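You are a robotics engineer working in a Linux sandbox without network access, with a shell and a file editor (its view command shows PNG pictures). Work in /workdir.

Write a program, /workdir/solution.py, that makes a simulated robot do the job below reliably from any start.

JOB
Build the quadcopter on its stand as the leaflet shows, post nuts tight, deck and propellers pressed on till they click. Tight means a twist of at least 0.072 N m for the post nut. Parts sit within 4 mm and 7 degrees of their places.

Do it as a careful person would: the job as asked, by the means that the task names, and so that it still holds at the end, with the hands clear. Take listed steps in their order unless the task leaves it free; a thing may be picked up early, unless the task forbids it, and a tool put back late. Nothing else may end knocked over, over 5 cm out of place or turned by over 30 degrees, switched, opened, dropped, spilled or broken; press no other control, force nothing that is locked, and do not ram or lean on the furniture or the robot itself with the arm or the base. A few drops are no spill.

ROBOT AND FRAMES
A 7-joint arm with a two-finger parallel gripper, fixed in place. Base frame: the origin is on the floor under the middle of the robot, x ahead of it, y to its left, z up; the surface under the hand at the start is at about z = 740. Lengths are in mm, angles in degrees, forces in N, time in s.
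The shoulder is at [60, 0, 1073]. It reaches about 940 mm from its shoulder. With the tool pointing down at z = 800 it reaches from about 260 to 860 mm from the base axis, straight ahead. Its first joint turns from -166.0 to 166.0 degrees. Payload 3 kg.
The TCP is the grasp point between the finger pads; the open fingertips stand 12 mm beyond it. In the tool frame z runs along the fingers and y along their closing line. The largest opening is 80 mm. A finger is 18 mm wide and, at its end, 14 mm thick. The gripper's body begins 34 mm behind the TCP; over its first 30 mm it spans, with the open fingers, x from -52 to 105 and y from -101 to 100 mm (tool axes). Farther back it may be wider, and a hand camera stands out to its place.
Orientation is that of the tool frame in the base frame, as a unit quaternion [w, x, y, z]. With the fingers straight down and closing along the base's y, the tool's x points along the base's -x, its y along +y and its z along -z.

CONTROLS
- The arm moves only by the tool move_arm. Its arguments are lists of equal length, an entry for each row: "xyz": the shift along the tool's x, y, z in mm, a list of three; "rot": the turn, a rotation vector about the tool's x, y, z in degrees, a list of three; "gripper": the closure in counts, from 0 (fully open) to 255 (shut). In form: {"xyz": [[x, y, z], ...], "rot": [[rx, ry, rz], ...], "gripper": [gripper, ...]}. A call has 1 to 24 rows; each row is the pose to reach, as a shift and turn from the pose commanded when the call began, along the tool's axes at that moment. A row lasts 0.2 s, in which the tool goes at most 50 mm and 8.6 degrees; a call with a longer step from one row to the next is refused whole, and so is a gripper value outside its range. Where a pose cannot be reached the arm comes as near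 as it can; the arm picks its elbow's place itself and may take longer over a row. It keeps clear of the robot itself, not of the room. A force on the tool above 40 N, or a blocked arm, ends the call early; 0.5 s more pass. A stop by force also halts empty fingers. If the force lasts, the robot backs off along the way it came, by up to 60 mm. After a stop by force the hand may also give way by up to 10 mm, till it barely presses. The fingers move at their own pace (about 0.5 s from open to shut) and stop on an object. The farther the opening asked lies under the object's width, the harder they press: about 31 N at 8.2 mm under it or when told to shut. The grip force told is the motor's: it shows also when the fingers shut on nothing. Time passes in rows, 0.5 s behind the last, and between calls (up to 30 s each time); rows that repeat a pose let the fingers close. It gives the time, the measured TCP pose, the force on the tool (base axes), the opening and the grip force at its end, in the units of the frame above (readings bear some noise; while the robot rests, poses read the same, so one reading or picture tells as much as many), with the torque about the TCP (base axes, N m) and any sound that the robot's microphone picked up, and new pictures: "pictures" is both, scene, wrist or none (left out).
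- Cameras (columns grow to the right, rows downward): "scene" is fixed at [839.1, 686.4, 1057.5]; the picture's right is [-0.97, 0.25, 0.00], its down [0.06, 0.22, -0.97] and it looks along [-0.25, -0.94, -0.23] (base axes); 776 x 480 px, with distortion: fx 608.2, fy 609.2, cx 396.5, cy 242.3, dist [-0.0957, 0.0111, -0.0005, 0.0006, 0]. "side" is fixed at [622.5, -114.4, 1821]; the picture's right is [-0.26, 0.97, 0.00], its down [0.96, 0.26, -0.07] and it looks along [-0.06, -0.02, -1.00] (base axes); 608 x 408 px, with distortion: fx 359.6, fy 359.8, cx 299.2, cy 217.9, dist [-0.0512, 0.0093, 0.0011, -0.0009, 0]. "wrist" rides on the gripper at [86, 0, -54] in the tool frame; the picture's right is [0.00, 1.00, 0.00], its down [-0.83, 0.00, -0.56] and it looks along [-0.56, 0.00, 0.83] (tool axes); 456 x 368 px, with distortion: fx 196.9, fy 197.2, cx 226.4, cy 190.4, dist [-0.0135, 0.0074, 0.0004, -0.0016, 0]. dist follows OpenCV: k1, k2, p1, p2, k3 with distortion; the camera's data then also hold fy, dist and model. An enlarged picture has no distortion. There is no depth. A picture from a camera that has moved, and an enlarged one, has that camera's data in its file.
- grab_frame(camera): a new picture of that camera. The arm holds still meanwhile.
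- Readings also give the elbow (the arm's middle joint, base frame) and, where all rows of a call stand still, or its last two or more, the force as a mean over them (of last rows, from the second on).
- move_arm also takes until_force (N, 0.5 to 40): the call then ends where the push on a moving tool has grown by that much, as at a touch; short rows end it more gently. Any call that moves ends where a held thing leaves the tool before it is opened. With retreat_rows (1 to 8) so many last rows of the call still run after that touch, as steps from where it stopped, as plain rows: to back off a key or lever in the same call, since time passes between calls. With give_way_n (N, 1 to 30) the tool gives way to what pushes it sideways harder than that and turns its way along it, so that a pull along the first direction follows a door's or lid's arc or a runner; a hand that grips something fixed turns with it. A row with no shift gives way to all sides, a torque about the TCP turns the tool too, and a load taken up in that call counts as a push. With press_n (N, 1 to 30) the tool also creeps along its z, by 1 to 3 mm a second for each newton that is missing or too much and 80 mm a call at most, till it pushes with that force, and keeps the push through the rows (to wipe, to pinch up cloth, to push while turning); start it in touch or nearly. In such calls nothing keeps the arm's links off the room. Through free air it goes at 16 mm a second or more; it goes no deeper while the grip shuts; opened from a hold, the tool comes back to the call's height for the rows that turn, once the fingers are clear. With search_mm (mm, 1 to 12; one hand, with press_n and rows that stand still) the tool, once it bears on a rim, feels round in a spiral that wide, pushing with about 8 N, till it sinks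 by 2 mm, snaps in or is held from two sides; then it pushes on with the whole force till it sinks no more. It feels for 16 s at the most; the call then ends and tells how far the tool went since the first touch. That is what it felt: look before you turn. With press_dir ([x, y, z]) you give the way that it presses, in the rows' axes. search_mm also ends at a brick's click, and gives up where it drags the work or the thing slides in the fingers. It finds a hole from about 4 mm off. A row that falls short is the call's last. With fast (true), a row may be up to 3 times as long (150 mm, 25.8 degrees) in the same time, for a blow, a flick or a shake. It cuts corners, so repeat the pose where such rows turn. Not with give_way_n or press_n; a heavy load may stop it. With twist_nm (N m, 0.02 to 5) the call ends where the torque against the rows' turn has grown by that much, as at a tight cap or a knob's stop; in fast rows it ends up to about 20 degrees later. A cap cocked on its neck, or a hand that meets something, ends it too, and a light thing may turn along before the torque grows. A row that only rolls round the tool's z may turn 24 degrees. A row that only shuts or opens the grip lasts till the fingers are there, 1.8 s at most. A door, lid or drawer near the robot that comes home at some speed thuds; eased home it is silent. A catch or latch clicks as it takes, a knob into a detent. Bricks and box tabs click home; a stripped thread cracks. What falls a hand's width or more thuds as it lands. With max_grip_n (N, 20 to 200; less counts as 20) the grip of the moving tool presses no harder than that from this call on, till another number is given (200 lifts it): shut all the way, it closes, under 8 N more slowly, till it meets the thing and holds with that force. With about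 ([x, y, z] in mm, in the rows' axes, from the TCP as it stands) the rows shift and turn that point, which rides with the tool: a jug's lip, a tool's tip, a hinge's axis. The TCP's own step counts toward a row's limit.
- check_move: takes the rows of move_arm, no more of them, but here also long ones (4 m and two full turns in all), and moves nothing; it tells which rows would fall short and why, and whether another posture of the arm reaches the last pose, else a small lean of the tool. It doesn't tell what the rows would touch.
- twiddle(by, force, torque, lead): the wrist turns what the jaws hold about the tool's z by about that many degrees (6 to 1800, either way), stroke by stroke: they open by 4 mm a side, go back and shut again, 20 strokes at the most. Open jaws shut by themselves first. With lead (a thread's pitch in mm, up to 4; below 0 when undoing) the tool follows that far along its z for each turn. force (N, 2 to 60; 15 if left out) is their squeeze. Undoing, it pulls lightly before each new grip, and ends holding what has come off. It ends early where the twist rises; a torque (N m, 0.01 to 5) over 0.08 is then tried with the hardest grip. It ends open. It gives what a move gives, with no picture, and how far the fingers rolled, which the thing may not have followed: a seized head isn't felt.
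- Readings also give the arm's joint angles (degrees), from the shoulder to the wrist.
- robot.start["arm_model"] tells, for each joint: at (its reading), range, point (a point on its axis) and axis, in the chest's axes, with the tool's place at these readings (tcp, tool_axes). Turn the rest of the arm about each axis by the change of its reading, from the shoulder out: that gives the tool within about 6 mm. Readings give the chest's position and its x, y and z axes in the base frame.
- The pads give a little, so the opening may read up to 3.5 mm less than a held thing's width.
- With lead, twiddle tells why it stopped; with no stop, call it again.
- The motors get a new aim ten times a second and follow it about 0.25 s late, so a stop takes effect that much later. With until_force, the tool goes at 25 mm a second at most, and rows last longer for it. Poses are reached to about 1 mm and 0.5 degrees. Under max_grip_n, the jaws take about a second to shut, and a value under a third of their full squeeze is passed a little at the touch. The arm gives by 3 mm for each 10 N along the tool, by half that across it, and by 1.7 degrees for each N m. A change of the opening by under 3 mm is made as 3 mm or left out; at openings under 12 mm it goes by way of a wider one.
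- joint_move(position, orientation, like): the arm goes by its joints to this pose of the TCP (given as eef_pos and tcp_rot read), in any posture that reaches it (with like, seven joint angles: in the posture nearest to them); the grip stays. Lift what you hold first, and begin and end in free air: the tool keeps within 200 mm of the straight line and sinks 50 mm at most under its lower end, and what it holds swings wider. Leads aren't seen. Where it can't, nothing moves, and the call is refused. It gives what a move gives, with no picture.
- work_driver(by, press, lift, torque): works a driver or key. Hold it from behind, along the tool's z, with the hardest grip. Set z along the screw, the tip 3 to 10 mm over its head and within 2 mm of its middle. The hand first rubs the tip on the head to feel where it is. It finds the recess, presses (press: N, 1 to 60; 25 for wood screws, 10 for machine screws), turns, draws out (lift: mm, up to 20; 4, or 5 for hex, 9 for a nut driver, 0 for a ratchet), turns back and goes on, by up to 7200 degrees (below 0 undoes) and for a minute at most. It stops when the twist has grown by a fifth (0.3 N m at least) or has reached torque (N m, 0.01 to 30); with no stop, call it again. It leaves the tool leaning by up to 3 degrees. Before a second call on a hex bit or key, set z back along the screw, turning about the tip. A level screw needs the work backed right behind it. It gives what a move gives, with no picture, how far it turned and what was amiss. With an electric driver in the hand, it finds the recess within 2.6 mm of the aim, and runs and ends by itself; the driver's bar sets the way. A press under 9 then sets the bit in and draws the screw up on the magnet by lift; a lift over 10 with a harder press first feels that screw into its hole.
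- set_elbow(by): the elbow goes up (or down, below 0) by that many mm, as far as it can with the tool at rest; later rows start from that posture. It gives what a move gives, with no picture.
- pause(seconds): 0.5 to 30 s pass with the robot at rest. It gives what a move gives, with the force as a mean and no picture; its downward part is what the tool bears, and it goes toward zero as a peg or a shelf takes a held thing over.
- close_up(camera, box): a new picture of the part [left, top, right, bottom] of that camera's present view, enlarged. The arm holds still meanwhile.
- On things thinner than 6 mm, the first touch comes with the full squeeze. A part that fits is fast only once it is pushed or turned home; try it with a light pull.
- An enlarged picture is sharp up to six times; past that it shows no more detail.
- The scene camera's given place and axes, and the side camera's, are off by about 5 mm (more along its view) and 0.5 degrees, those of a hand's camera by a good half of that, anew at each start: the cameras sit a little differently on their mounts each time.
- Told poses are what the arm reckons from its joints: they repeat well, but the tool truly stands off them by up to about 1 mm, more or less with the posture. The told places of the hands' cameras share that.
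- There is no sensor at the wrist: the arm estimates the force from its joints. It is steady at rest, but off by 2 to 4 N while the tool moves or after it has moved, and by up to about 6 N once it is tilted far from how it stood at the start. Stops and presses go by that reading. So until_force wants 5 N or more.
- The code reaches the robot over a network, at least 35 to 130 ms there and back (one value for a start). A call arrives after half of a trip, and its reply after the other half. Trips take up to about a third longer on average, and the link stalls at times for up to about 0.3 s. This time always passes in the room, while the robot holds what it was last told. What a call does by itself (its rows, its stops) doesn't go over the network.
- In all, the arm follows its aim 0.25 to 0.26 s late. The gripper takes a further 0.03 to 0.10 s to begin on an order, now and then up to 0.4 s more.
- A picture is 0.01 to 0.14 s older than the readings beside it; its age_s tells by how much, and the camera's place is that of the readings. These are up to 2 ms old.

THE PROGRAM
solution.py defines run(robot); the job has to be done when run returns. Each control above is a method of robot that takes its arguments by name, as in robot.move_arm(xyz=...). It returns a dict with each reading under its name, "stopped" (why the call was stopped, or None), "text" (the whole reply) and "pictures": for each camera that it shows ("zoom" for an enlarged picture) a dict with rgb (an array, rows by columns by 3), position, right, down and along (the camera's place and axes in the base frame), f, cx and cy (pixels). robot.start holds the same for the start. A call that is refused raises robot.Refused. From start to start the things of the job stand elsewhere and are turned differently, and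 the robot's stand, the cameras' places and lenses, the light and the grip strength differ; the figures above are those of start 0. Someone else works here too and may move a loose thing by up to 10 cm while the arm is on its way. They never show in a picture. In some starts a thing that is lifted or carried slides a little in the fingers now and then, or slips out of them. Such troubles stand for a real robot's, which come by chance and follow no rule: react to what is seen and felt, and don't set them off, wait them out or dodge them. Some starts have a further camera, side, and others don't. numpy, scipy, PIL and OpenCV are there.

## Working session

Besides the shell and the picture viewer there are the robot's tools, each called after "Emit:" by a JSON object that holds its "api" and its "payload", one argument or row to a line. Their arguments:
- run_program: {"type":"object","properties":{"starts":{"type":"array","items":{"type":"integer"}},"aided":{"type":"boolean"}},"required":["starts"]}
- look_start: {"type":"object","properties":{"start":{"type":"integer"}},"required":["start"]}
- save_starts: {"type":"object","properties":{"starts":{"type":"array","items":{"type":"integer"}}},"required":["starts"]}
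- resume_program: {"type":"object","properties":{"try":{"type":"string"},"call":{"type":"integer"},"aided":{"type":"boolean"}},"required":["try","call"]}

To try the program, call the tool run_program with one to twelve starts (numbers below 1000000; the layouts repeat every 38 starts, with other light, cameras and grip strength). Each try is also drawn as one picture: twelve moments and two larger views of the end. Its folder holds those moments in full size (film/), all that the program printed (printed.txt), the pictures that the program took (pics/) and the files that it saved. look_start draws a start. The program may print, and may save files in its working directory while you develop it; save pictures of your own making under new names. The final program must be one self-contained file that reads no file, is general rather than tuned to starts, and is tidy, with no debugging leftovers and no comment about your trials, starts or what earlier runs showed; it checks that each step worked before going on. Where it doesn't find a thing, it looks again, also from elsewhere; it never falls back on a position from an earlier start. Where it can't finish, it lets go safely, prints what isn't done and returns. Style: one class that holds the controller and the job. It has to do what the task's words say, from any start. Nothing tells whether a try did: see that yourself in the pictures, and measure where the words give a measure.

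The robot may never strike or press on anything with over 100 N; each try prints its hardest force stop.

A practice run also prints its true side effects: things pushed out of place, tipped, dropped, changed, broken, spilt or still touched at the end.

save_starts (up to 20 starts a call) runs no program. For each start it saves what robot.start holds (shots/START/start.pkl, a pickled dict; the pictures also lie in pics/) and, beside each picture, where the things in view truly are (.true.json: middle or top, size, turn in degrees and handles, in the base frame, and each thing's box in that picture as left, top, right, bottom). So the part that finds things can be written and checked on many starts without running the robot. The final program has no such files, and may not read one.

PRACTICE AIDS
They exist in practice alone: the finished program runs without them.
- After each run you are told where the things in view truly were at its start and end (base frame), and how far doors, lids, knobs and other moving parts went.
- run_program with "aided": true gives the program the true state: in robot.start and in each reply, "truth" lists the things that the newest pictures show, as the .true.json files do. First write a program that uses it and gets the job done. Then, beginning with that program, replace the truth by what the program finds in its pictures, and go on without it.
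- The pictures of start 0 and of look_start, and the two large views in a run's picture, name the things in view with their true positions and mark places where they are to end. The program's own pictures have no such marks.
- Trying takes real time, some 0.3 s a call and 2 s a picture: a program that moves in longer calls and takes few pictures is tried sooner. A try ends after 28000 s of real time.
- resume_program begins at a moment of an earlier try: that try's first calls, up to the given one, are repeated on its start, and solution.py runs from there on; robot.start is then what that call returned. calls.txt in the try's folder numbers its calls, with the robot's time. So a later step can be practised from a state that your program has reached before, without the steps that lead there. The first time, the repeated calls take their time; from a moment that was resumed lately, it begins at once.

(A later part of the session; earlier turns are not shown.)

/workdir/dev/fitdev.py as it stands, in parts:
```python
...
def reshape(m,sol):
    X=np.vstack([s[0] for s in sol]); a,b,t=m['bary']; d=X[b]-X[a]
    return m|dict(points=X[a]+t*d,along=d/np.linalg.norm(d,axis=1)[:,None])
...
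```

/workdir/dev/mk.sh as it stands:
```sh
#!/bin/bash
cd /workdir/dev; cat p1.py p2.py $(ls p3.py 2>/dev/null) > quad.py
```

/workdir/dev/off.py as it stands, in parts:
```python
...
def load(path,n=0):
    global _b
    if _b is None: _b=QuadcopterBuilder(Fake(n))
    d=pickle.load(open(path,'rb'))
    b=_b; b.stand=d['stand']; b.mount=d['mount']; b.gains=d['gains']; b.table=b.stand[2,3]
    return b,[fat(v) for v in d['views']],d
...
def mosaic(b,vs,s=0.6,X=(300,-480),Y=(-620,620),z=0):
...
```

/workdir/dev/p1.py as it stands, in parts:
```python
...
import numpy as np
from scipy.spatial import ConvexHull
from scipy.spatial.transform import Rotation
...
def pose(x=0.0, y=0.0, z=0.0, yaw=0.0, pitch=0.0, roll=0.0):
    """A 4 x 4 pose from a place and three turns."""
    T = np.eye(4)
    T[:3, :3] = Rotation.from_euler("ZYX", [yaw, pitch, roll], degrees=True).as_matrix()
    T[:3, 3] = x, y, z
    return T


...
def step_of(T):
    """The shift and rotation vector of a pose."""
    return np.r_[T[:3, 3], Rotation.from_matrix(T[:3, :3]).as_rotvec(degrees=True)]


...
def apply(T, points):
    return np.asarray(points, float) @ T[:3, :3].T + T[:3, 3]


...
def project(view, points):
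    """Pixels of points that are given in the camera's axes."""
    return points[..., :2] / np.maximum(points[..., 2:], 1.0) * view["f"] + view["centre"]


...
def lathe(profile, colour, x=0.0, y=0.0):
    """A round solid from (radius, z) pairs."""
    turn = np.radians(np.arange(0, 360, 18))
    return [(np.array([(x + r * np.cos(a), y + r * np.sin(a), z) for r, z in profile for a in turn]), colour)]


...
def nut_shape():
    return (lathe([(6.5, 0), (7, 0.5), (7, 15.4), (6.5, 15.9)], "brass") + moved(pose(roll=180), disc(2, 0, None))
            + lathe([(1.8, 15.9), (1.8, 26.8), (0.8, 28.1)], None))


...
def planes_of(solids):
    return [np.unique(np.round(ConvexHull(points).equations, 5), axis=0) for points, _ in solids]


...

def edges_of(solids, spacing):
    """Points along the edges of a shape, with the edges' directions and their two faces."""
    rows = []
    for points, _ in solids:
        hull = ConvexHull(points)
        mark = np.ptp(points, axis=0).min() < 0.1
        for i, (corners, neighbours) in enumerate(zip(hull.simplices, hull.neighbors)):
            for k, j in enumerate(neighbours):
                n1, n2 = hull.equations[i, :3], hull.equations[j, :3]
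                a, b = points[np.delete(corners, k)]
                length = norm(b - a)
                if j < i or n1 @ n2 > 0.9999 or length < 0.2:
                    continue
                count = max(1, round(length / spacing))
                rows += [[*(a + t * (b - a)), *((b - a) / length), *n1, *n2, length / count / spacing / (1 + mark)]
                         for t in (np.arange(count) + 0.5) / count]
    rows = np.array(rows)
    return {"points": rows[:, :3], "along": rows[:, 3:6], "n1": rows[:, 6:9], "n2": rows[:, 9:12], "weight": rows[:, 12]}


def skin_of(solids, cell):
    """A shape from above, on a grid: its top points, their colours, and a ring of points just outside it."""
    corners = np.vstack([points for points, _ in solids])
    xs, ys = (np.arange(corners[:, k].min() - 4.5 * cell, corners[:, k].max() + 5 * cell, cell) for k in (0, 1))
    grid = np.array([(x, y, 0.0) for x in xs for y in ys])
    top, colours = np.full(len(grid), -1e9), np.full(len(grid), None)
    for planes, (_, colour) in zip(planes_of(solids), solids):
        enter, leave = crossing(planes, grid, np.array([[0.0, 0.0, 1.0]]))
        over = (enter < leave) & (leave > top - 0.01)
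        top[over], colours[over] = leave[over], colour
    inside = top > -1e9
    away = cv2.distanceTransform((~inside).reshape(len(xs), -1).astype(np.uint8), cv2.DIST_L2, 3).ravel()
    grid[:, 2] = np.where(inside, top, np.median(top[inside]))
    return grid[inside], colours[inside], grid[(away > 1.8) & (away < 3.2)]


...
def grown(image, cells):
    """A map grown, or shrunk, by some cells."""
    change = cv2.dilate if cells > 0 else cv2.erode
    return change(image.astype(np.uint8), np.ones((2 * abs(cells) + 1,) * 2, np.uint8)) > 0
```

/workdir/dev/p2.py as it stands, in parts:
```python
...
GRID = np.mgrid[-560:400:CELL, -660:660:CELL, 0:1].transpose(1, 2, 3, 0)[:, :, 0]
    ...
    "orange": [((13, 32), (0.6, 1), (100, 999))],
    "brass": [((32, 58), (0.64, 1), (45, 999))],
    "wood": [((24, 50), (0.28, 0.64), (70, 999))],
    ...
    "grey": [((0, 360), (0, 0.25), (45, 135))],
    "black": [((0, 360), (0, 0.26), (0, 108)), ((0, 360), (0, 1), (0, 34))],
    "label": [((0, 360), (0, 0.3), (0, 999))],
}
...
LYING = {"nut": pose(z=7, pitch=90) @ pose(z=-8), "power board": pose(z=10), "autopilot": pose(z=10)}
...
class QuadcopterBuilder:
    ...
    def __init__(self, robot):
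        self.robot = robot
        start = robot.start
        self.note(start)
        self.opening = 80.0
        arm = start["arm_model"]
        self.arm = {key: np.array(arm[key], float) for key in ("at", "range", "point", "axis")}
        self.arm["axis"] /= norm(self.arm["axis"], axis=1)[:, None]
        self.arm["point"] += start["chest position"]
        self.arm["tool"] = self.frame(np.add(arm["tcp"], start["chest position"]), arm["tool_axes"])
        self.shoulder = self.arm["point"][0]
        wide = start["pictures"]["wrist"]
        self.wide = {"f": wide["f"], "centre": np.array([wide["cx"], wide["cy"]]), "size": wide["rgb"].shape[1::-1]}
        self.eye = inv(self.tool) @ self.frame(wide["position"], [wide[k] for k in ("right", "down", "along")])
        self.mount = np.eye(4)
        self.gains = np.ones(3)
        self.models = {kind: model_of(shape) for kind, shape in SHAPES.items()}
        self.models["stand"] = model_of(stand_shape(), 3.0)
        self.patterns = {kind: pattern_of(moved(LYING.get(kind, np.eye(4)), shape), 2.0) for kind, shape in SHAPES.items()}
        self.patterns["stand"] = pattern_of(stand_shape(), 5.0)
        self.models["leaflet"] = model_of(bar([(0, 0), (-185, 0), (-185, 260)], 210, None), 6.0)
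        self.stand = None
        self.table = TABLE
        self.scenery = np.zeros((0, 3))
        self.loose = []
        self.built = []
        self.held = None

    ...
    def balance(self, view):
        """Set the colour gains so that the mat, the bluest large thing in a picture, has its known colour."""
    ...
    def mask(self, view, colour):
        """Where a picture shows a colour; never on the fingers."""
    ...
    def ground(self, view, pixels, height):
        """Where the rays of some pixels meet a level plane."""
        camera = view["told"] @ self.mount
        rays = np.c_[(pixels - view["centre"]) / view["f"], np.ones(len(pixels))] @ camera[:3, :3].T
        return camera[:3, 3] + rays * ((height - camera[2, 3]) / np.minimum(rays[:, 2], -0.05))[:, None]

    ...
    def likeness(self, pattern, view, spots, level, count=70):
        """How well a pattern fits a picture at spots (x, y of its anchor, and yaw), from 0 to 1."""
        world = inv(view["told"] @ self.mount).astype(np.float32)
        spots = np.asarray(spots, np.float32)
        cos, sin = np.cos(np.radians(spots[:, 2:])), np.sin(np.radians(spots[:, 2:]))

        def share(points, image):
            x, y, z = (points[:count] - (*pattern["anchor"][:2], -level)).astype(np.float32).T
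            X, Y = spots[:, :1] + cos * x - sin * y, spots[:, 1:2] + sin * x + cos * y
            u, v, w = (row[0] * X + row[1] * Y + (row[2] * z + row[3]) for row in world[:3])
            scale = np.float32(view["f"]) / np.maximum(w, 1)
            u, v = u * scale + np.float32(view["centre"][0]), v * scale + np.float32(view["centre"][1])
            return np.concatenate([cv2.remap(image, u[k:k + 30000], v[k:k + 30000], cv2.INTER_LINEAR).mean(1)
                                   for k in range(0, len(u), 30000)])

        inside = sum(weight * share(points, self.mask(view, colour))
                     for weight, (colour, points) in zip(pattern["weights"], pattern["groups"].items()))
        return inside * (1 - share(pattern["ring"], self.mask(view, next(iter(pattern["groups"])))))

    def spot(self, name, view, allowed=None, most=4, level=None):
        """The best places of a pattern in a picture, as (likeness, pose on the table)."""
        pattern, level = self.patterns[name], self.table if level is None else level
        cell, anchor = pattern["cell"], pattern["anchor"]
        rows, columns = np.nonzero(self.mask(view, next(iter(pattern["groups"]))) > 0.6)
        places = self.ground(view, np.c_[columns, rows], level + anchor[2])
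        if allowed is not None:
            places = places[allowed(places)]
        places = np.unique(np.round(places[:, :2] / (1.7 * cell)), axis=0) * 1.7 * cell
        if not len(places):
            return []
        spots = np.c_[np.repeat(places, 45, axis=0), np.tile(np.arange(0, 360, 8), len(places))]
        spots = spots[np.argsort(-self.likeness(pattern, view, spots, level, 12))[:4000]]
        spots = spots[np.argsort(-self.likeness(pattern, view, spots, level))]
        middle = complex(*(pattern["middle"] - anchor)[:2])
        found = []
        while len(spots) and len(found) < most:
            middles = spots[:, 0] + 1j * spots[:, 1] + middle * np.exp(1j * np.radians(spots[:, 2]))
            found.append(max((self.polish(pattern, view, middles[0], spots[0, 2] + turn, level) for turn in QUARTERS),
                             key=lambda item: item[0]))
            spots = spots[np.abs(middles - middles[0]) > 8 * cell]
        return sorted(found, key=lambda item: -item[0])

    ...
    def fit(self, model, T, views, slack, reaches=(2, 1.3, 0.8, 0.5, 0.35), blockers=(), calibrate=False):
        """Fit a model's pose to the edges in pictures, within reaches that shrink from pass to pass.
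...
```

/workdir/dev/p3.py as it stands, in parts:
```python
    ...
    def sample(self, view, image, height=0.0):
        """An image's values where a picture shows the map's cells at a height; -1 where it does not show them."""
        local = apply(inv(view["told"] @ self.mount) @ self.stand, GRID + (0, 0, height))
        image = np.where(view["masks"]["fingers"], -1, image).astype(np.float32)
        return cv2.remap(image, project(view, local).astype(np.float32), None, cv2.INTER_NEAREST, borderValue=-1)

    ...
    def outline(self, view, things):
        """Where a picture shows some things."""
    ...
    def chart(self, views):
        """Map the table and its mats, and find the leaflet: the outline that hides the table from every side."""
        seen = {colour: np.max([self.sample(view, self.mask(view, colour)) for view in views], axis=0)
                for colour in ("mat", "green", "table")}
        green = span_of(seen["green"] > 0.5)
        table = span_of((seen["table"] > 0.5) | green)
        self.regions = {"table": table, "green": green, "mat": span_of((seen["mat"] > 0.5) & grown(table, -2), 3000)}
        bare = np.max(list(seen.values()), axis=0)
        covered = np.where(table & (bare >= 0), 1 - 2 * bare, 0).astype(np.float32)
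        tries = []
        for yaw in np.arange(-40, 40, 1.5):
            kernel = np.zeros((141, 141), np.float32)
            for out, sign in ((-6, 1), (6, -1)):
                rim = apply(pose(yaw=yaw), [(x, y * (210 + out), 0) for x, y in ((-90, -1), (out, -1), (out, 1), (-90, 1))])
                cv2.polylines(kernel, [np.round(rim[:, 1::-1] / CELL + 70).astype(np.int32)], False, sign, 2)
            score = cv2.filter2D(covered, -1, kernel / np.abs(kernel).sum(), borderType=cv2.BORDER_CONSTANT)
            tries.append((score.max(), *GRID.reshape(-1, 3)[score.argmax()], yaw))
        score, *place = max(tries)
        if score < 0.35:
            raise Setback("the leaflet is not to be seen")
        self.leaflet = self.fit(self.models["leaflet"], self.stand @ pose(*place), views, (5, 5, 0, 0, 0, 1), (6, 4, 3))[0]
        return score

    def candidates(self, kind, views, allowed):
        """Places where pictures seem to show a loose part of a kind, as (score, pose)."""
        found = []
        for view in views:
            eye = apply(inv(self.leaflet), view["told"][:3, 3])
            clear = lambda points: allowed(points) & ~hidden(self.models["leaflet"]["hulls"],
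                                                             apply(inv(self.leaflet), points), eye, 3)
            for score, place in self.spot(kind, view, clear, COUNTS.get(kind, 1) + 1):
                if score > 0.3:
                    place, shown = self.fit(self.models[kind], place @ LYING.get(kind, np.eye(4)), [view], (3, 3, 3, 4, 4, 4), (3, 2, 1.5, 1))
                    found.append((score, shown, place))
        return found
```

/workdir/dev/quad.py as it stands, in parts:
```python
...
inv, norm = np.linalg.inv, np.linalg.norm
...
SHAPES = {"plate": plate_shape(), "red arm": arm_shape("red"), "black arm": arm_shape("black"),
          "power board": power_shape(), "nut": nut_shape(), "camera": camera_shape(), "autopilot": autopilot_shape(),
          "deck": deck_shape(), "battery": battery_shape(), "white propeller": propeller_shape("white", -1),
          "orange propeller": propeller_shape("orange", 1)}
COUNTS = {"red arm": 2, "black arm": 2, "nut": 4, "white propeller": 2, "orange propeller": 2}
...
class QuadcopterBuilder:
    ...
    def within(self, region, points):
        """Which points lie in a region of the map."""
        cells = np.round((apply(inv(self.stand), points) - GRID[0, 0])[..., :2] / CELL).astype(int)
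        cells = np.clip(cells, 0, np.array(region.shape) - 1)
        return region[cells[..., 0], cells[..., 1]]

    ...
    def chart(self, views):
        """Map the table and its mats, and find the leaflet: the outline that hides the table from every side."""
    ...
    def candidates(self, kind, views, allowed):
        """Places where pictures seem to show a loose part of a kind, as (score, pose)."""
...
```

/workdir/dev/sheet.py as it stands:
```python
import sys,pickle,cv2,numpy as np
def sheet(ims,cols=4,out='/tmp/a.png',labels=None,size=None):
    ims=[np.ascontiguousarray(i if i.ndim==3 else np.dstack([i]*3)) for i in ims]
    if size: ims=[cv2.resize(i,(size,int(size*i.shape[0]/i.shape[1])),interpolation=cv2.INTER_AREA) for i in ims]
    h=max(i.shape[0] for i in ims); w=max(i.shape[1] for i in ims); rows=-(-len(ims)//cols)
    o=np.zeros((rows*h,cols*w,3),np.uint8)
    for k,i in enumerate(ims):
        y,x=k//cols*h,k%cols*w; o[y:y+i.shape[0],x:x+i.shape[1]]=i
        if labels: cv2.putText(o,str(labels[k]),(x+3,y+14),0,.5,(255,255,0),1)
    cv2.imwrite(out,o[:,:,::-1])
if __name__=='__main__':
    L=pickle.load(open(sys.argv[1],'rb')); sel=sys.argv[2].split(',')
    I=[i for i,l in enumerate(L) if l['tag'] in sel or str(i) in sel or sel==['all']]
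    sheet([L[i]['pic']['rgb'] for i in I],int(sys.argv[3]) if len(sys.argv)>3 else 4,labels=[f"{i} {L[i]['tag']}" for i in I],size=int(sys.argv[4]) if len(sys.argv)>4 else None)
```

```bash
cd /workdir/dev; cat >> off.py <<'E'
import glob
K={'frame plate':'plate','red motor arm':'red arm','black motor arm':'black arm','power board':'power board','autopilot board':'autopilot','flight camera':'camera','small battery':'battery','post nut':'nut','battery deck':'deck','orange propeller':'orange propeller','white propeller':'white propeller'}
def truth(n):
    T={}
    for f in glob.glob(f'/workdir/shots/{n}/pics/*.true.json'):
        for t in json.load(open(f))['things']: T[tuple(t['centre'])]=t
    return [dict(t,kind=K[t['name']]) for t in T.values()]
def mid(b,kind,T):
    c=b.models[kind]['corners']; return apply(T,(c.min(0)+c.max(0))/2)
E
cat > /tmp/t.py <<'E'
from off import *
import time
res={}
for n in (0,1,2,4,5,6,7,8,9,10,11):
    b,vs,d=load(f'/workdir/runs/008_start{n}/survey.pkl')
    b.balance(vs[0]); t=time.time()
    sc=b.chart(vs); t1=time.time()
    tr=truth(n); area=grown(b.regions['table'],4)
    line=f'{n} leaf {sc:.2f} {step_of(inv(b.stand)@b.leaflet)[[0,1,5]].round()} |'
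    for kind in SHAPES:
        c=b.candidates(kind,vs[1:],lambda p:b.within(area,p))
        res[n,kind]=c
        c=sorted(c,key=lambda x:-x[0]*x[1]); keep=[]
        for s,sh,T in c:
            if all(norm(mid(b,kind,T)-mid(b,kind,k[2]))>15 for k in keep): keep.append((s,sh,T))
        line+=f' {kind[:7]}:'
        for s,sh,T in keep[:COUNTS.get(kind,1)+1]:
            e=min([norm((mid(b,kind,T)-t['centre'])[:2]) for t in tr if t['kind']==kind]+[999])
            line+=f" {int(s*100)}/{int(sh*100)}{'' if e<6 else 'X' if e>15 else '?'}"
    print(line,round(t1-t,1),round(time.time()-t1,1))
pickle.dump(res,open('/tmp/res.pkl','wb'))
E
./py /tmp/t.py
```

```text
0 leaf 0.76 [-199.   -2.   -5.] | plate: 84/87 35/36X red arm: 89/94 85/96 57/59X black a: 85/98 80/90 60/59X power b: 70/84 nut: 64/96 59/97 52/80? 41/79? camera: 86/98 58/58X autopil: 76/85 53/65X deck: 88/87 battery: 43/78X 49/63X white p: 91/69X 89/56 81/50X orange : 72/67X 69/62 58/42X 0.3 5.8
1 leaf 0.83 [-231.  -34.   -7.] | plate: 79/88 50/40X red arm: 88/93 88/85 46/91X black a: 79/88 80/80 71/63X power b: 71/91 37/31X nut: 82/52X 46/90 53/77 59/44X 57/44X camera: 87/76 53/65X autopil: 78/83 53/56X deck: 81/81 battery: 49/85 43/57X white p: 93/65X 90/62 64/43X orange : 63/63 67/58X 57/41X 0.3 5.1
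2 leaf 0.81 [-248.   18.   -2.] | plate: 63/81 32/33X red arm: 88/94 86/93 48/94X black a: 78/89 73/66? 65/62X power b: 56/86 nut: 84/83? 52/63? 66/45X 64/36X 33/49? camera: 85/91 53/70X autopil: 73/82 53/54X deck: 83/73 31/30X battery: 46/61X 42/51X white p: 92/68X 92/61 80/48X orange : 60/66 63/59X 55/33X 0.3 6.0
4 leaf 0.72 [-205.   41.    2.] | plate: 73/82 51/40X red arm: 78/89 78/90 50/54X black a: 77/93 78/92 62/52X power b: 66/86 nut: 32/98 33/95 45/56 75/32X 32/50? camera: 88/83 56/61X autopil: 71/83 54/56X deck: 83/76 battery: 45/45X 47/39X white p: 93/60X 93/60 71/47X orange : 69/59 67/56X 47/35X 0.3 5.1
5 leaf 0.87 [-240.   63.   10.] | plate: 81/84 36/34X red arm: 87/93 82/94 54/81X black a: 80/93 74/92 65/74X power b: 71/88 nut: 62/62? 51/63X 76/40X 36/72? 40/60X camera: 85/100 52/79X autopil: 55/82 53/62X deck: 86/83 34/28X battery: 44/87? 47/66X white p: 90/70 90/70X 70/54X orange : 73/67 65/64X 46/32X 0.3 5.6
6 leaf 0.87 [-249.  -97.   -1.] | plate: 72/78 53/37X red arm: 86/94 84/95 45/89X black a: 81/96 70/91 64/57X power b: 70/86 nut: 37/67? 30/70? camera: 85/78 61/62X autopil: 76/81 55/55X deck: 84/90 36/38X battery: 50/58X 44/64X white p: 92/66X 85/69 75/54X orange : 69/60X 64/62 50/31X 0.3 5.2
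7 leaf 0.88 [-236.  -54.   -6.] | plate: 73/80 49/32? red arm: 89/88 86/91 46/92X black a: 80/97 73/80 70/50X power b: 71/85 nut: 74/43X 62/37X 70/29X 33/55X camera: 86/97 59/58X autopil: 76/77 54/51X deck: 87/87 38/20X battery: 46/98 48/66X white p: 91/65X 92/62 64/55X orange : 63/52 62/52X 37/28X 0.3 5.1
8 leaf 0.86 [-244.   -0.    6.] | plate: 72/84 37/36X red arm: 88/95 89/81 46/94X black a: 78/95 76/94 61/61X power b: 70/89 nut: 76/53X 76/51X 57/59? 66/51X 63/41X camera: 86/99 55/65X autopil: 72/87 55/54X deck: 82/91 31/37X battery: 51/94 49/62X white p: 90/61 89/60X 82/49X orange : 72/71 69/43X 64/40X 0.3 5.3
9 leaf 0.81 [-222.  -58.   -3.] | plate: 58/83 39/41X red arm: 88/94 87/89 55/65X black a: 79/96 80/90 69/64X power b: 68/91 37/43X nut: 60/69? 41/92 69/55X 38/96 40/83? camera: 86/75 63/53X autopil: 76/88 54/52X deck: 92/87 30/26X battery: 52/99 51/70X white p: 90/67 91/63X 66/42X orange : 68/64X 62/65 58/41X 0.3 5.2
10 leaf 0.88 [-226.   45.    1.] | plate: 75/89 39/34X red arm: 85/92 80/95 46/87X black a: 80/95 81/88 74/65? power b: 73/86 nut: 42/87 44/52 camera: 85/86 56/56X autopil: 65/78 55/56X deck: 84/73 battery: 48/80X 49/69X white p: 83/60 61/72X 71/48X orange : 67/67X 66/62? 50/56? 0.3 5.3
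11 leaf 0.84 [-251.  -14.   -3.] | plate: 73/85 47/38X red arm: 87/90 75/83 46/88X black a: 82/90 60/77 58/57X power b: 77/93 nut: 50/93 53/82? 41/95 39/85 camera: 87/91 47/65X autopil: 81/89 55/55X deck: 84/86 battery: 50/67X 45/63X white p: 92/60X 91/59 76/52X orange : 63/75X 75/61 59/45X 0.2 4.1
```

```bash
cd /workdir/dev; cat > /tmp/t.py <<'E'
from off import *
ims=[]
for n in (0,1,2,4,5,6,7,8,9,10,11):
    b,vs,d=load(f'/workdir/runs/008_start{n}/survey.pkl')
    b.balance(vs[0]); row=[[],[],[]]
    for t in sorted(truth(n),key=lambda t:t['kind']):
        if t['kind'] not in('nut','battery'): continue
        v=min(vs[1:],key=lambda v:norm(project(v,apply(inv(v['told']@b.mount),t['centre']))-(228,186)))
        p=project(v,apply(inv(v['told']@b.mount),t['centre'])); r=36 if t['kind']=='battery' else 22
        b.mask(v,'brass'); hsv=v['masks']['hsv']
        f=lambda im:cv2.resize(cv2.getRectSubPix(im.astype(np.float32),(2*r,2*r),tuple(map(float,p))),(84,84),interpolation=cv2.INTER_CUBIC)
        c=v['smooth']*b.gains; 
        row[0].append(np.clip(f(c),0,255).astype(np.uint8))
        row[1].append(cv2.applyColorMap(np.clip(f(hsv[...,1])*255,0,255).astype(np.uint8),cv2.COLORMAP_TURBO)[...,::-1])
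        row[2].append(cv2.applyColorMap(np.clip((f(hsv[...,0])-20)/40*255,0,255).astype(np.uint8),cv2.COLORMAP_TURBO)[...,::-1])
    ims.append(np.vstack([np.hstack(r) for r in row]))
bar_=cv2.applyColorMap(np.tile(np.linspace(0,255,420).astype(np.uint8),(60,1)),cv2.COLORMAP_TURBO)[...,::-1].copy(); bar_[30:,::42]=0
sheet(ims+[bar_],4)
E
./py /tmp/t.py
```

```text
(no output)
```

View /tmp/a.png

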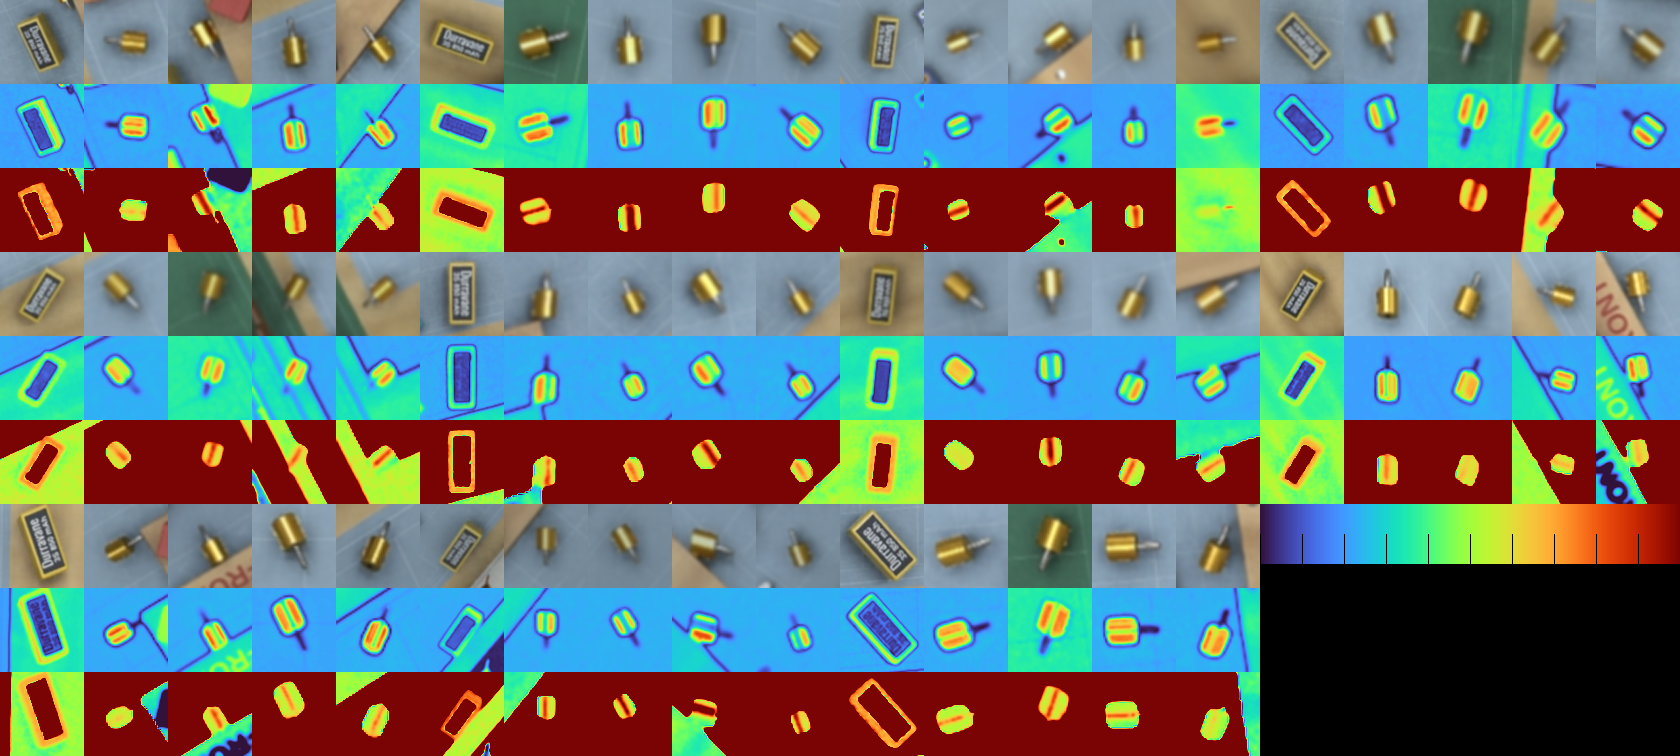

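```bash
cd /workdir/dev; python - <<'E'
s=open('p2.py').read()
s=s.replace('''"brass": [((32, 58), (0.64, 1), (45, 999))]''','''"brass": [((36, 70), (0.55, 1), (35, 999)), ((45, 70), (0.25, 1), (50, 999))]''')
s=s.replace('''"label": [((0, 360), (0, 0.3), (0, 999))],''','''"steel": [((0, 360), (0, 0.16), (0, 999))],
    "label": [((0, 360), (0, 0.17), (0, 999)), ((0, 360), (0, 0.3), (0, 70))],''')
s=s.replace('''        inside = sum(weight * share(points, self.mask(view, colour))
                     for weight, (colour, points) in zip(pattern["weights"], pattern["groups"].items()))
''','''        inside = np.prod([(0.08 + 0.92 * share(points, self.mask(view, colour))) ** weight
                          for weight, (colour, points) in zip(pattern["weights"], pattern["groups"].items())], axis=0)
''')
open('p2.py','w').write(s)
s=open('p1.py').read()
s=s.replace('''lathe([(1.8, 15.9), (1.8, 26.8), (0.8, 28.1)], None))''','''lathe([(1.8, 15.9), (1.8, 26.8), (0.8, 28.1)], "steel"))''')
old=s[s.index("def edges_of("):s.index("def skin_of(")]
new='''def edges_of(solids, spacing):
    """Points along the edges of a shape, with the edges' directions and their two faces. Flush seams are left out."""
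    hulls, kept = planes_of(solids), []
    for points, colour in solids:
        hull, rows = ConvexHull(points), []
        mark = np.ptp(points, axis=0).min() < 0.1
        for i, (corners, neighbours) in enumerate(zip(hull.simplices, hull.neighbors)):
            for k, j in enumerate(neighbours):
                n1, n2 = hull.equations[i, :3], hull.equations[j, :3]
                a, b = points[np.delete(corners, k)]
                length = norm(b - a)
                if j < i or n1 @ n2 > 0.9999 or length < 0.2:
                    continue
                count = max(1, round(length / spacing))
                rows += [[*(a + t * (b - a)), *((b - a) / length), *n1, *n2, length / count / spacing / (1 + mark)]
                         for t in (np.arange(count) + 0.5) / count]
        rows = np.array(rows)
        for planes, (other, shade) in zip(hulls, solids):
            for a, b in ((6, 9), (9, 6)) if other is not points and shade == colour else ():
                beyond = rows[:, :3] + 0.25 * rows[:, a:a + 3]
                under, over = ((beyond + lift * rows[:, b:b + 3]) @ planes[:, :3].T + planes[:, 3] for lift in (-0.2, 0.3))
                rows = rows[(under.max(1) > 0) | (over.max(1) < 0)]
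        kept.append(rows)
    rows = np.vstack(kept)
    return {"points": rows[:, :3], "along": rows[:, 3:6], "n1": rows[:, 6:9], "n2": rows[:, 9:12], "weight": rows[:, 12]}


'''
s=s.replace(old,new)
open('p1.py','w').write(s)
E
./mk.sh; cat > /tmp/t.py <<'E'
from off import *
import time
for n in (0,1,2,4,5,6,7,8,9,10,11):
    b,vs,d=load(f'/workdir/runs/008_start{n}/survey.pkl')
    b.balance(vs[0]); t=time.time()
    sc=b.chart(vs); t1=time.time()
    tr=truth(n); area=grown(b.regions['table'],4)
    line=f'{n}'
    for kind in ('plate','black arm','nut','battery','white propeller','orange propeller','camera','autopilot'):
        c=b.candidates(kind,vs[1:],lambda p:b.within(area,p))
        c=sorted(c,key=lambda x:-x[0]*x[1]); keep=[]
        for s,sh,T in c:
            if all(norm(mid(b,kind,T)-mid(b,kind,k[2]))>15 for k in keep): keep.append((s,sh,T))
        line+=f' {kind[:5]}:'
        for s,sh,T in keep[:COUNTS.get(kind,1)+1]:
            e=min([norm((mid(b,kind,T)-t['centre'])[:2]) for t in tr if t['kind']==kind]+[999])
            line+=f" {int(s*100)}/{int(sh*100)}{'' if e<6 else 'X' if e>15 else '?'}"
    print(line)
E
./py /tmp/t.py
```

```text
0 plate: 84/88 32/36X black: 86/98 81/91 62/59X nut: 79/98 73/100 76/91 81/80 67/69X batte: 78/80 38/44X white: 91/94X 90/89 81/68X orang: 71/97 70/98X 52/47X camer: 86/98 58/57X autop: 78/85 49/63X
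1 plate: 79/89 41/42X black: 78/92 80/80 73/61X nut: 91/91 86/92 79/99 77/93 56/84X batte: 89/78 31/56X white: 90/94 93/91X 60/50X orang: 69/94X 66/97 60/36X camer: 88/76 54/65X autop: 80/83 49/55X
2 plate: 58/79 30/32X black: 81/87 67/73 67/61X nut: 81/88 79/89 83/83 85/72 69/63X batte: 73/96 36/39X white: 94/94X 93/95 81/66X orang: 66/95X 63/94 58/46X camer: 85/91 53/70X autop: 75/82 50/55X
4 plate: 70/83 37/39X black: 79/93 77/93 65/53X nut: 93/98 83/96 83/90 74/77 54/70X batte: 62/100 30/63X white: 94/93X 94/92 69/61X orang: 71/94 70/94X camer: 89/83 58/61X autop: 73/83 51/51X
5 plate: 82/86 33/37X black: 81/93 75/92 67/74X nut: 85/97 85/96 78/88 60/76X 62/73X batte: 80/100 30/58X white: 91/96 90/94X 71/68X orang: 75/93 64/94X 50/38X camer: 86/100 69/54X autop: 62/71 52/57X
6 plate: 72/81 52/39? black: 82/96 71/91 66/57X nut: 80/93 75/98 79/93 67/92 54/69X batte: 71/100 white: 93/95X 86/92 84/62X orang: 72/96X 67/98 53/36X camer: 86/79 63/62X autop: 76/81 52/55X
7 plate: 74/82 36/34X black: 82/97 75/83 72/49X nut: 81/95 75/92 81/75 67/88 55/71X batte: 84/90 white: 93/97 92/95X 77/60X orang: 65/90X 57/96 42/45X camer: 87/97 60/58X autop: 76/79 52/51X
8 plate: 70/90 42/45? black: 79/95 77/95 62/61X nut: 86/96 82/94 78/98 83/88 67/65X batte: 85/89 white: 90/94X 90/93 83/68X orang: 74/97 67/89X 57/34X camer: 87/99 54/67X autop: 74/87 51/54X
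9 plate: 48/83 37/44X black: 80/96 81/91 71/67X nut: 86/91 76/98 76/96 84/85 73/73? batte: 91/100 32/53X white: 92/94X 90/94 59/62X orang: 71/95 70/94X 61/52X camer: 87/74 54/57X autop: 78/88 50/51X
10 plate: 75/91 38/44X black: 81/96 81/88 63/60X nut: 80/88 71/97 69/98 67/92 60/81X batte: 76/98 34/46X white: 85/94 64/93X 72/59X orang: 72/98X 69/91 43/31X camer: 85/86 57/58X autop: 68/78 52/56X
11 plate: 72/86 41/30X black: 84/90 63/81 61/59X nut: 91/95 87/93 81/97 84/92 67/72X batte: 82/91 white: 92/95 92/93X 77/68X orang: 74/99X 77/95 63/52X camer: 88/92 60/64X autop: 82/89 50/55X
```

```bash
cd /workdir/dev; python - <<'E'
s=open('p2.py').read()
s=s.replace('''"black": [((0, 360), (0, 0.26), (0, 108)), ((0, 360), (0, 1), (0, 34))]''','''"black": [((0, 360), (0, 0.26), (0, 104)), ((0, 360), (0, 0.14), (0, 140)), ((0, 360), (0, 1), (0, 34))]''')
s=s.replace('''    def spot(self, name, view, allowed=None, most=4, level=None):
        """The best places of a pattern in a picture, as (likeness, pose on the table)."""
        pattern, level = self.patterns[name], self.table if level is None else level
        cell, anchor = pattern["cell"], pattern["anchor"]
        rows, columns = np.nonzero(self.mask(view, next(iter(pattern["groups"]))) > 0.6)
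''','''    def spot(self, name, view, allowed=None, most=4, known=()):
        """The best places of a pattern in a picture, apart from known things, as (likeness, pose on the table)."""
        pattern, level = self.patterns[name], self.table
        cell, anchor = pattern["cell"], pattern["anchor"]
        rows, columns = np.nonzero((self.mask(view, next(iter(pattern["groups"]))) > 0.6) & ~self.outline(view, known))
''')
s=s.replace('''from scipy.spatial import ConvexHull''','''from scipy.spatial import ConvexHull, cKDTree''')
s=s.replace('''        self.loose = []
''','''        self.regions = {}
        self.leaflet = None
        self.loose = []
''')
open('p2.py','w').write(s)
s=open('p1.py').read()
s=s.replace('''from scipy.spatial import ConvexHull''','''from scipy.spatial import ConvexHull, cKDTree''')
open('p1.py','w').write(s)
s=open('p3.py').read()
s=s[:s.index("    def candidates(")]
s=s.replace('''        self.leaflet = self.fit(self.models["leaflet"], self.stand @ pose(*place), views, (5, 5, 0, 0, 0, 1), (6, 4, 3))[0]
        return score
''','''        place = self.fit(self.models["leaflet"], self.stand @ pose(*place), views, (5, 5, 0, 0, 0, 1), (6, 4, 3))[0]
        self.leaflet = {"kind": "leaflet", "pose": place}
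''')
s+='''    def cloud(self, thing):
        return apply(thing["pose"], self.models[thing["kind"]]["cloud"])

    def take_stock(self, views, kinds):
        """Find the loose parts of some kinds anew: the likeliest ones that do not lie in one another."""
        self.loose = [thing for thing in self.loose if thing["kind"] not in kinds]
        bench, found = grown(self.regions["table"], 4), []
        for kind, view in itertools.product(kinds, views):
            for score, place in self.spot(kind, view, lambda points: self.within(bench, points), COUNTS.get(kind, 1) + 1,
                                          [self.leaflet] + self.built):
                if score > 0.35:
                    place, shown = self.fit(self.models[kind], place @ LYING.get(kind, np.eye(4)), [view],
                                            (3, 3, 1, 2, 2, 4), (3, 2, 1.5, 1))
                    found.append({"kind": kind, "pose": place, "score": score * shown ** 2})
        for thing in sorted(found, key=lambda thing: -thing["score"]):
            alike = [other for other in self.loose + self.built if other["kind"] == thing["kind"]]
            if thing["score"] > 0.2 and len(alike) < COUNTS.get(thing["kind"], 1):
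                taken = cKDTree(np.vstack([np.zeros((1, 3))] + [self.cloud(other) for other in self.loose])[:, :2])
                if np.mean(taken.query(self.cloud(thing)[:, :2])[0] < 3) < 0.3:
                    self.loose.append(thing)

    def carve(self, views):
        """Map what else stands on the bench: the space in front of which no picture shows bare table or mat."""
        inner = grown(self.regions["table"], -2)
        on_mat = grown(self.regions["mat"], -1)
        lands = {"mat": grown(self.regions["mat"], 2), "green": grown(self.regions["green"], 2),
                 "table": ~on_mat & ~grown(self.regions["green"], -1)}
        known = self.loose + self.built + [self.leaflet, {"kind": "stand", "pose": self.stand}]
        images = []
        for view in views:
            pixels = np.indices(view["smooth"].shape[1::-1]).T
            places = self.ground(view, pixels.reshape(-1, 2), self.table).reshape(*pixels.shape[:2], 3)
            bare = sum(self.mask(view, colour) * self.within(land, places) for colour, land in lands.items()) > 0.4
            bare = grown(grown(bare | grown(self.outline(view, known), 2), 1), -1)
            block = grown(self.mask(view, "table") > 0.4, 1) & self.within(on_mat, places)
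            images.append([np.where(self.within(inner, places), free, -1) for free in (bare, bare | block)])
        points, below = [], inner
        for height in (9, 14, 20, 27, 35, 45, 57, 70):
            seen = np.array([self.sample(view, pair[height > 10], height) for view, pair in zip(views, images)])
            sure = np.sum(seen == 0, axis=0) >= (1 if height < 10 else 2)
            below = inner & (seen.max(0) < 1) & (sure | below & (height > 10))
            points.append(GRID[below & ~grown(below, -1) | below & (np.indices(inner.shape).sum(0) % 3 == 0)] + (0, 0, height))
        rear = GRID[self.regions["table"]][:, 0].min()
        wall = np.mgrid[rear:rear + 1, -660:660:20, 0:700:20].reshape(3, -1).T
        self.scenery = np.vstack([apply(self.stand, np.vstack(points + [wall])), self.cloud(self.leaflet)])
'''
open('p3.py','w').write(s)
E
./mk.sh; cat >> off.py <<'E'
def world(b,vs,s=0.52):
    im=mosaic(b,vs,s).copy()
    def put(P,col):
        q=apply(inv(b.stand),P)
        for p,c in zip(q,col): cv2.circle(im,(int((p[1]+620)*s),int((p[0]+480)*s)),0,tuple(int(x) for x in c),-1)
    S=b.scenery[np.argsort(b.scenery[:,2])]
    put(S,cv2.applyColorMap(np.clip((S[:,2]-740)*3.5,0,255).astype(np.uint8),cv2.COLORMAP_TURBO)[:,0,::-1])
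    for t in b.loose:
        P=b.cloud(t)[::4]; put(P,[(0,255,0)]*len(P))
        p=apply(inv(b.stand),t['pose'][:3,3]); cv2.putText(im,t['kind'][:3],(int((p[1]+620)*s)+6,int((p[0]+480)*s)-6),0,.35,(255,255,255),1)
    return im
E
cat > /tmp/t.py <<'E'
from off import *
import time
ims=[]
for n in (0,1,2,4,5,6,7,8,9,10,11):
    b,vs,d=load(f'/workdir/runs/008_start{n}/survey.pkl')
    b.balance(vs[0]); t=time.time(); b.loose=[]
    b.chart(vs); b.take_stock(vs[1:],list(SHAPES)); t1=time.time(); b.carve(vs)
    print(n,len(b.loose),len(b.scenery),round(t1-t,1),round(time.time()-t1,1),[(t['kind'],round(t['score'],2)) for t in b.loose[-3:]])
    ims.append(world(b,vs[1:]))
    pickle.dump(dict(stand=b.stand,loose=b.loose,scenery=b.scenery,regions=b.regions,leaflet=b.leaflet),open(f'/tmp/w{n}.pkl','wb'))
sheet(ims[:9],3)
E
./py /tmp/t.py
```

```text
0 18 12825 4.2 0.3 [('power board', 0.57), ('nut', 0.54), ('battery', 0.51)]
1 18 11977 3.6 0.3 [('battery', 0.59), ('autopilot', 0.56), ('camera', 0.53)]
2 18 14917 4.0 0.3 [('power board', 0.46), ('black arm', 0.43), ('plate', 0.42)]
4 18 11722 3.8 0.3 [('power board', 0.51), ('orange propeller', 0.51), ('plate', 0.47)]
5 18 13872 3.9 0.3 [('power board', 0.58), ('autopilot', 0.37), ('nut', 0.22)]
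6 18 12182 3.9 0.3 [('power board', 0.54), ('autopilot', 0.51), ('plate', 0.49)]
7 18 12641 3.9 0.3 [('nut', 0.49), ('autopilot', 0.49), ('nut', 0.42)]
8 18 13702 3.9 0.3 [('autopilot', 0.57), ('orange propeller', 0.57), ('plate', 0.51)]
9 18 10905 4.1 0.4 [('nut', 0.55), ('camera', 0.51), ('plate', 0.39)]
10 18 12476 4.5 0.4 [('orange propeller', 0.54), ('nut', 0.54), ('autopilot', 0.42)]
11 18 10684 3.8 0.4 [('autopilot', 0.66), ('plate', 0.58), ('deck', 0.56)]
```

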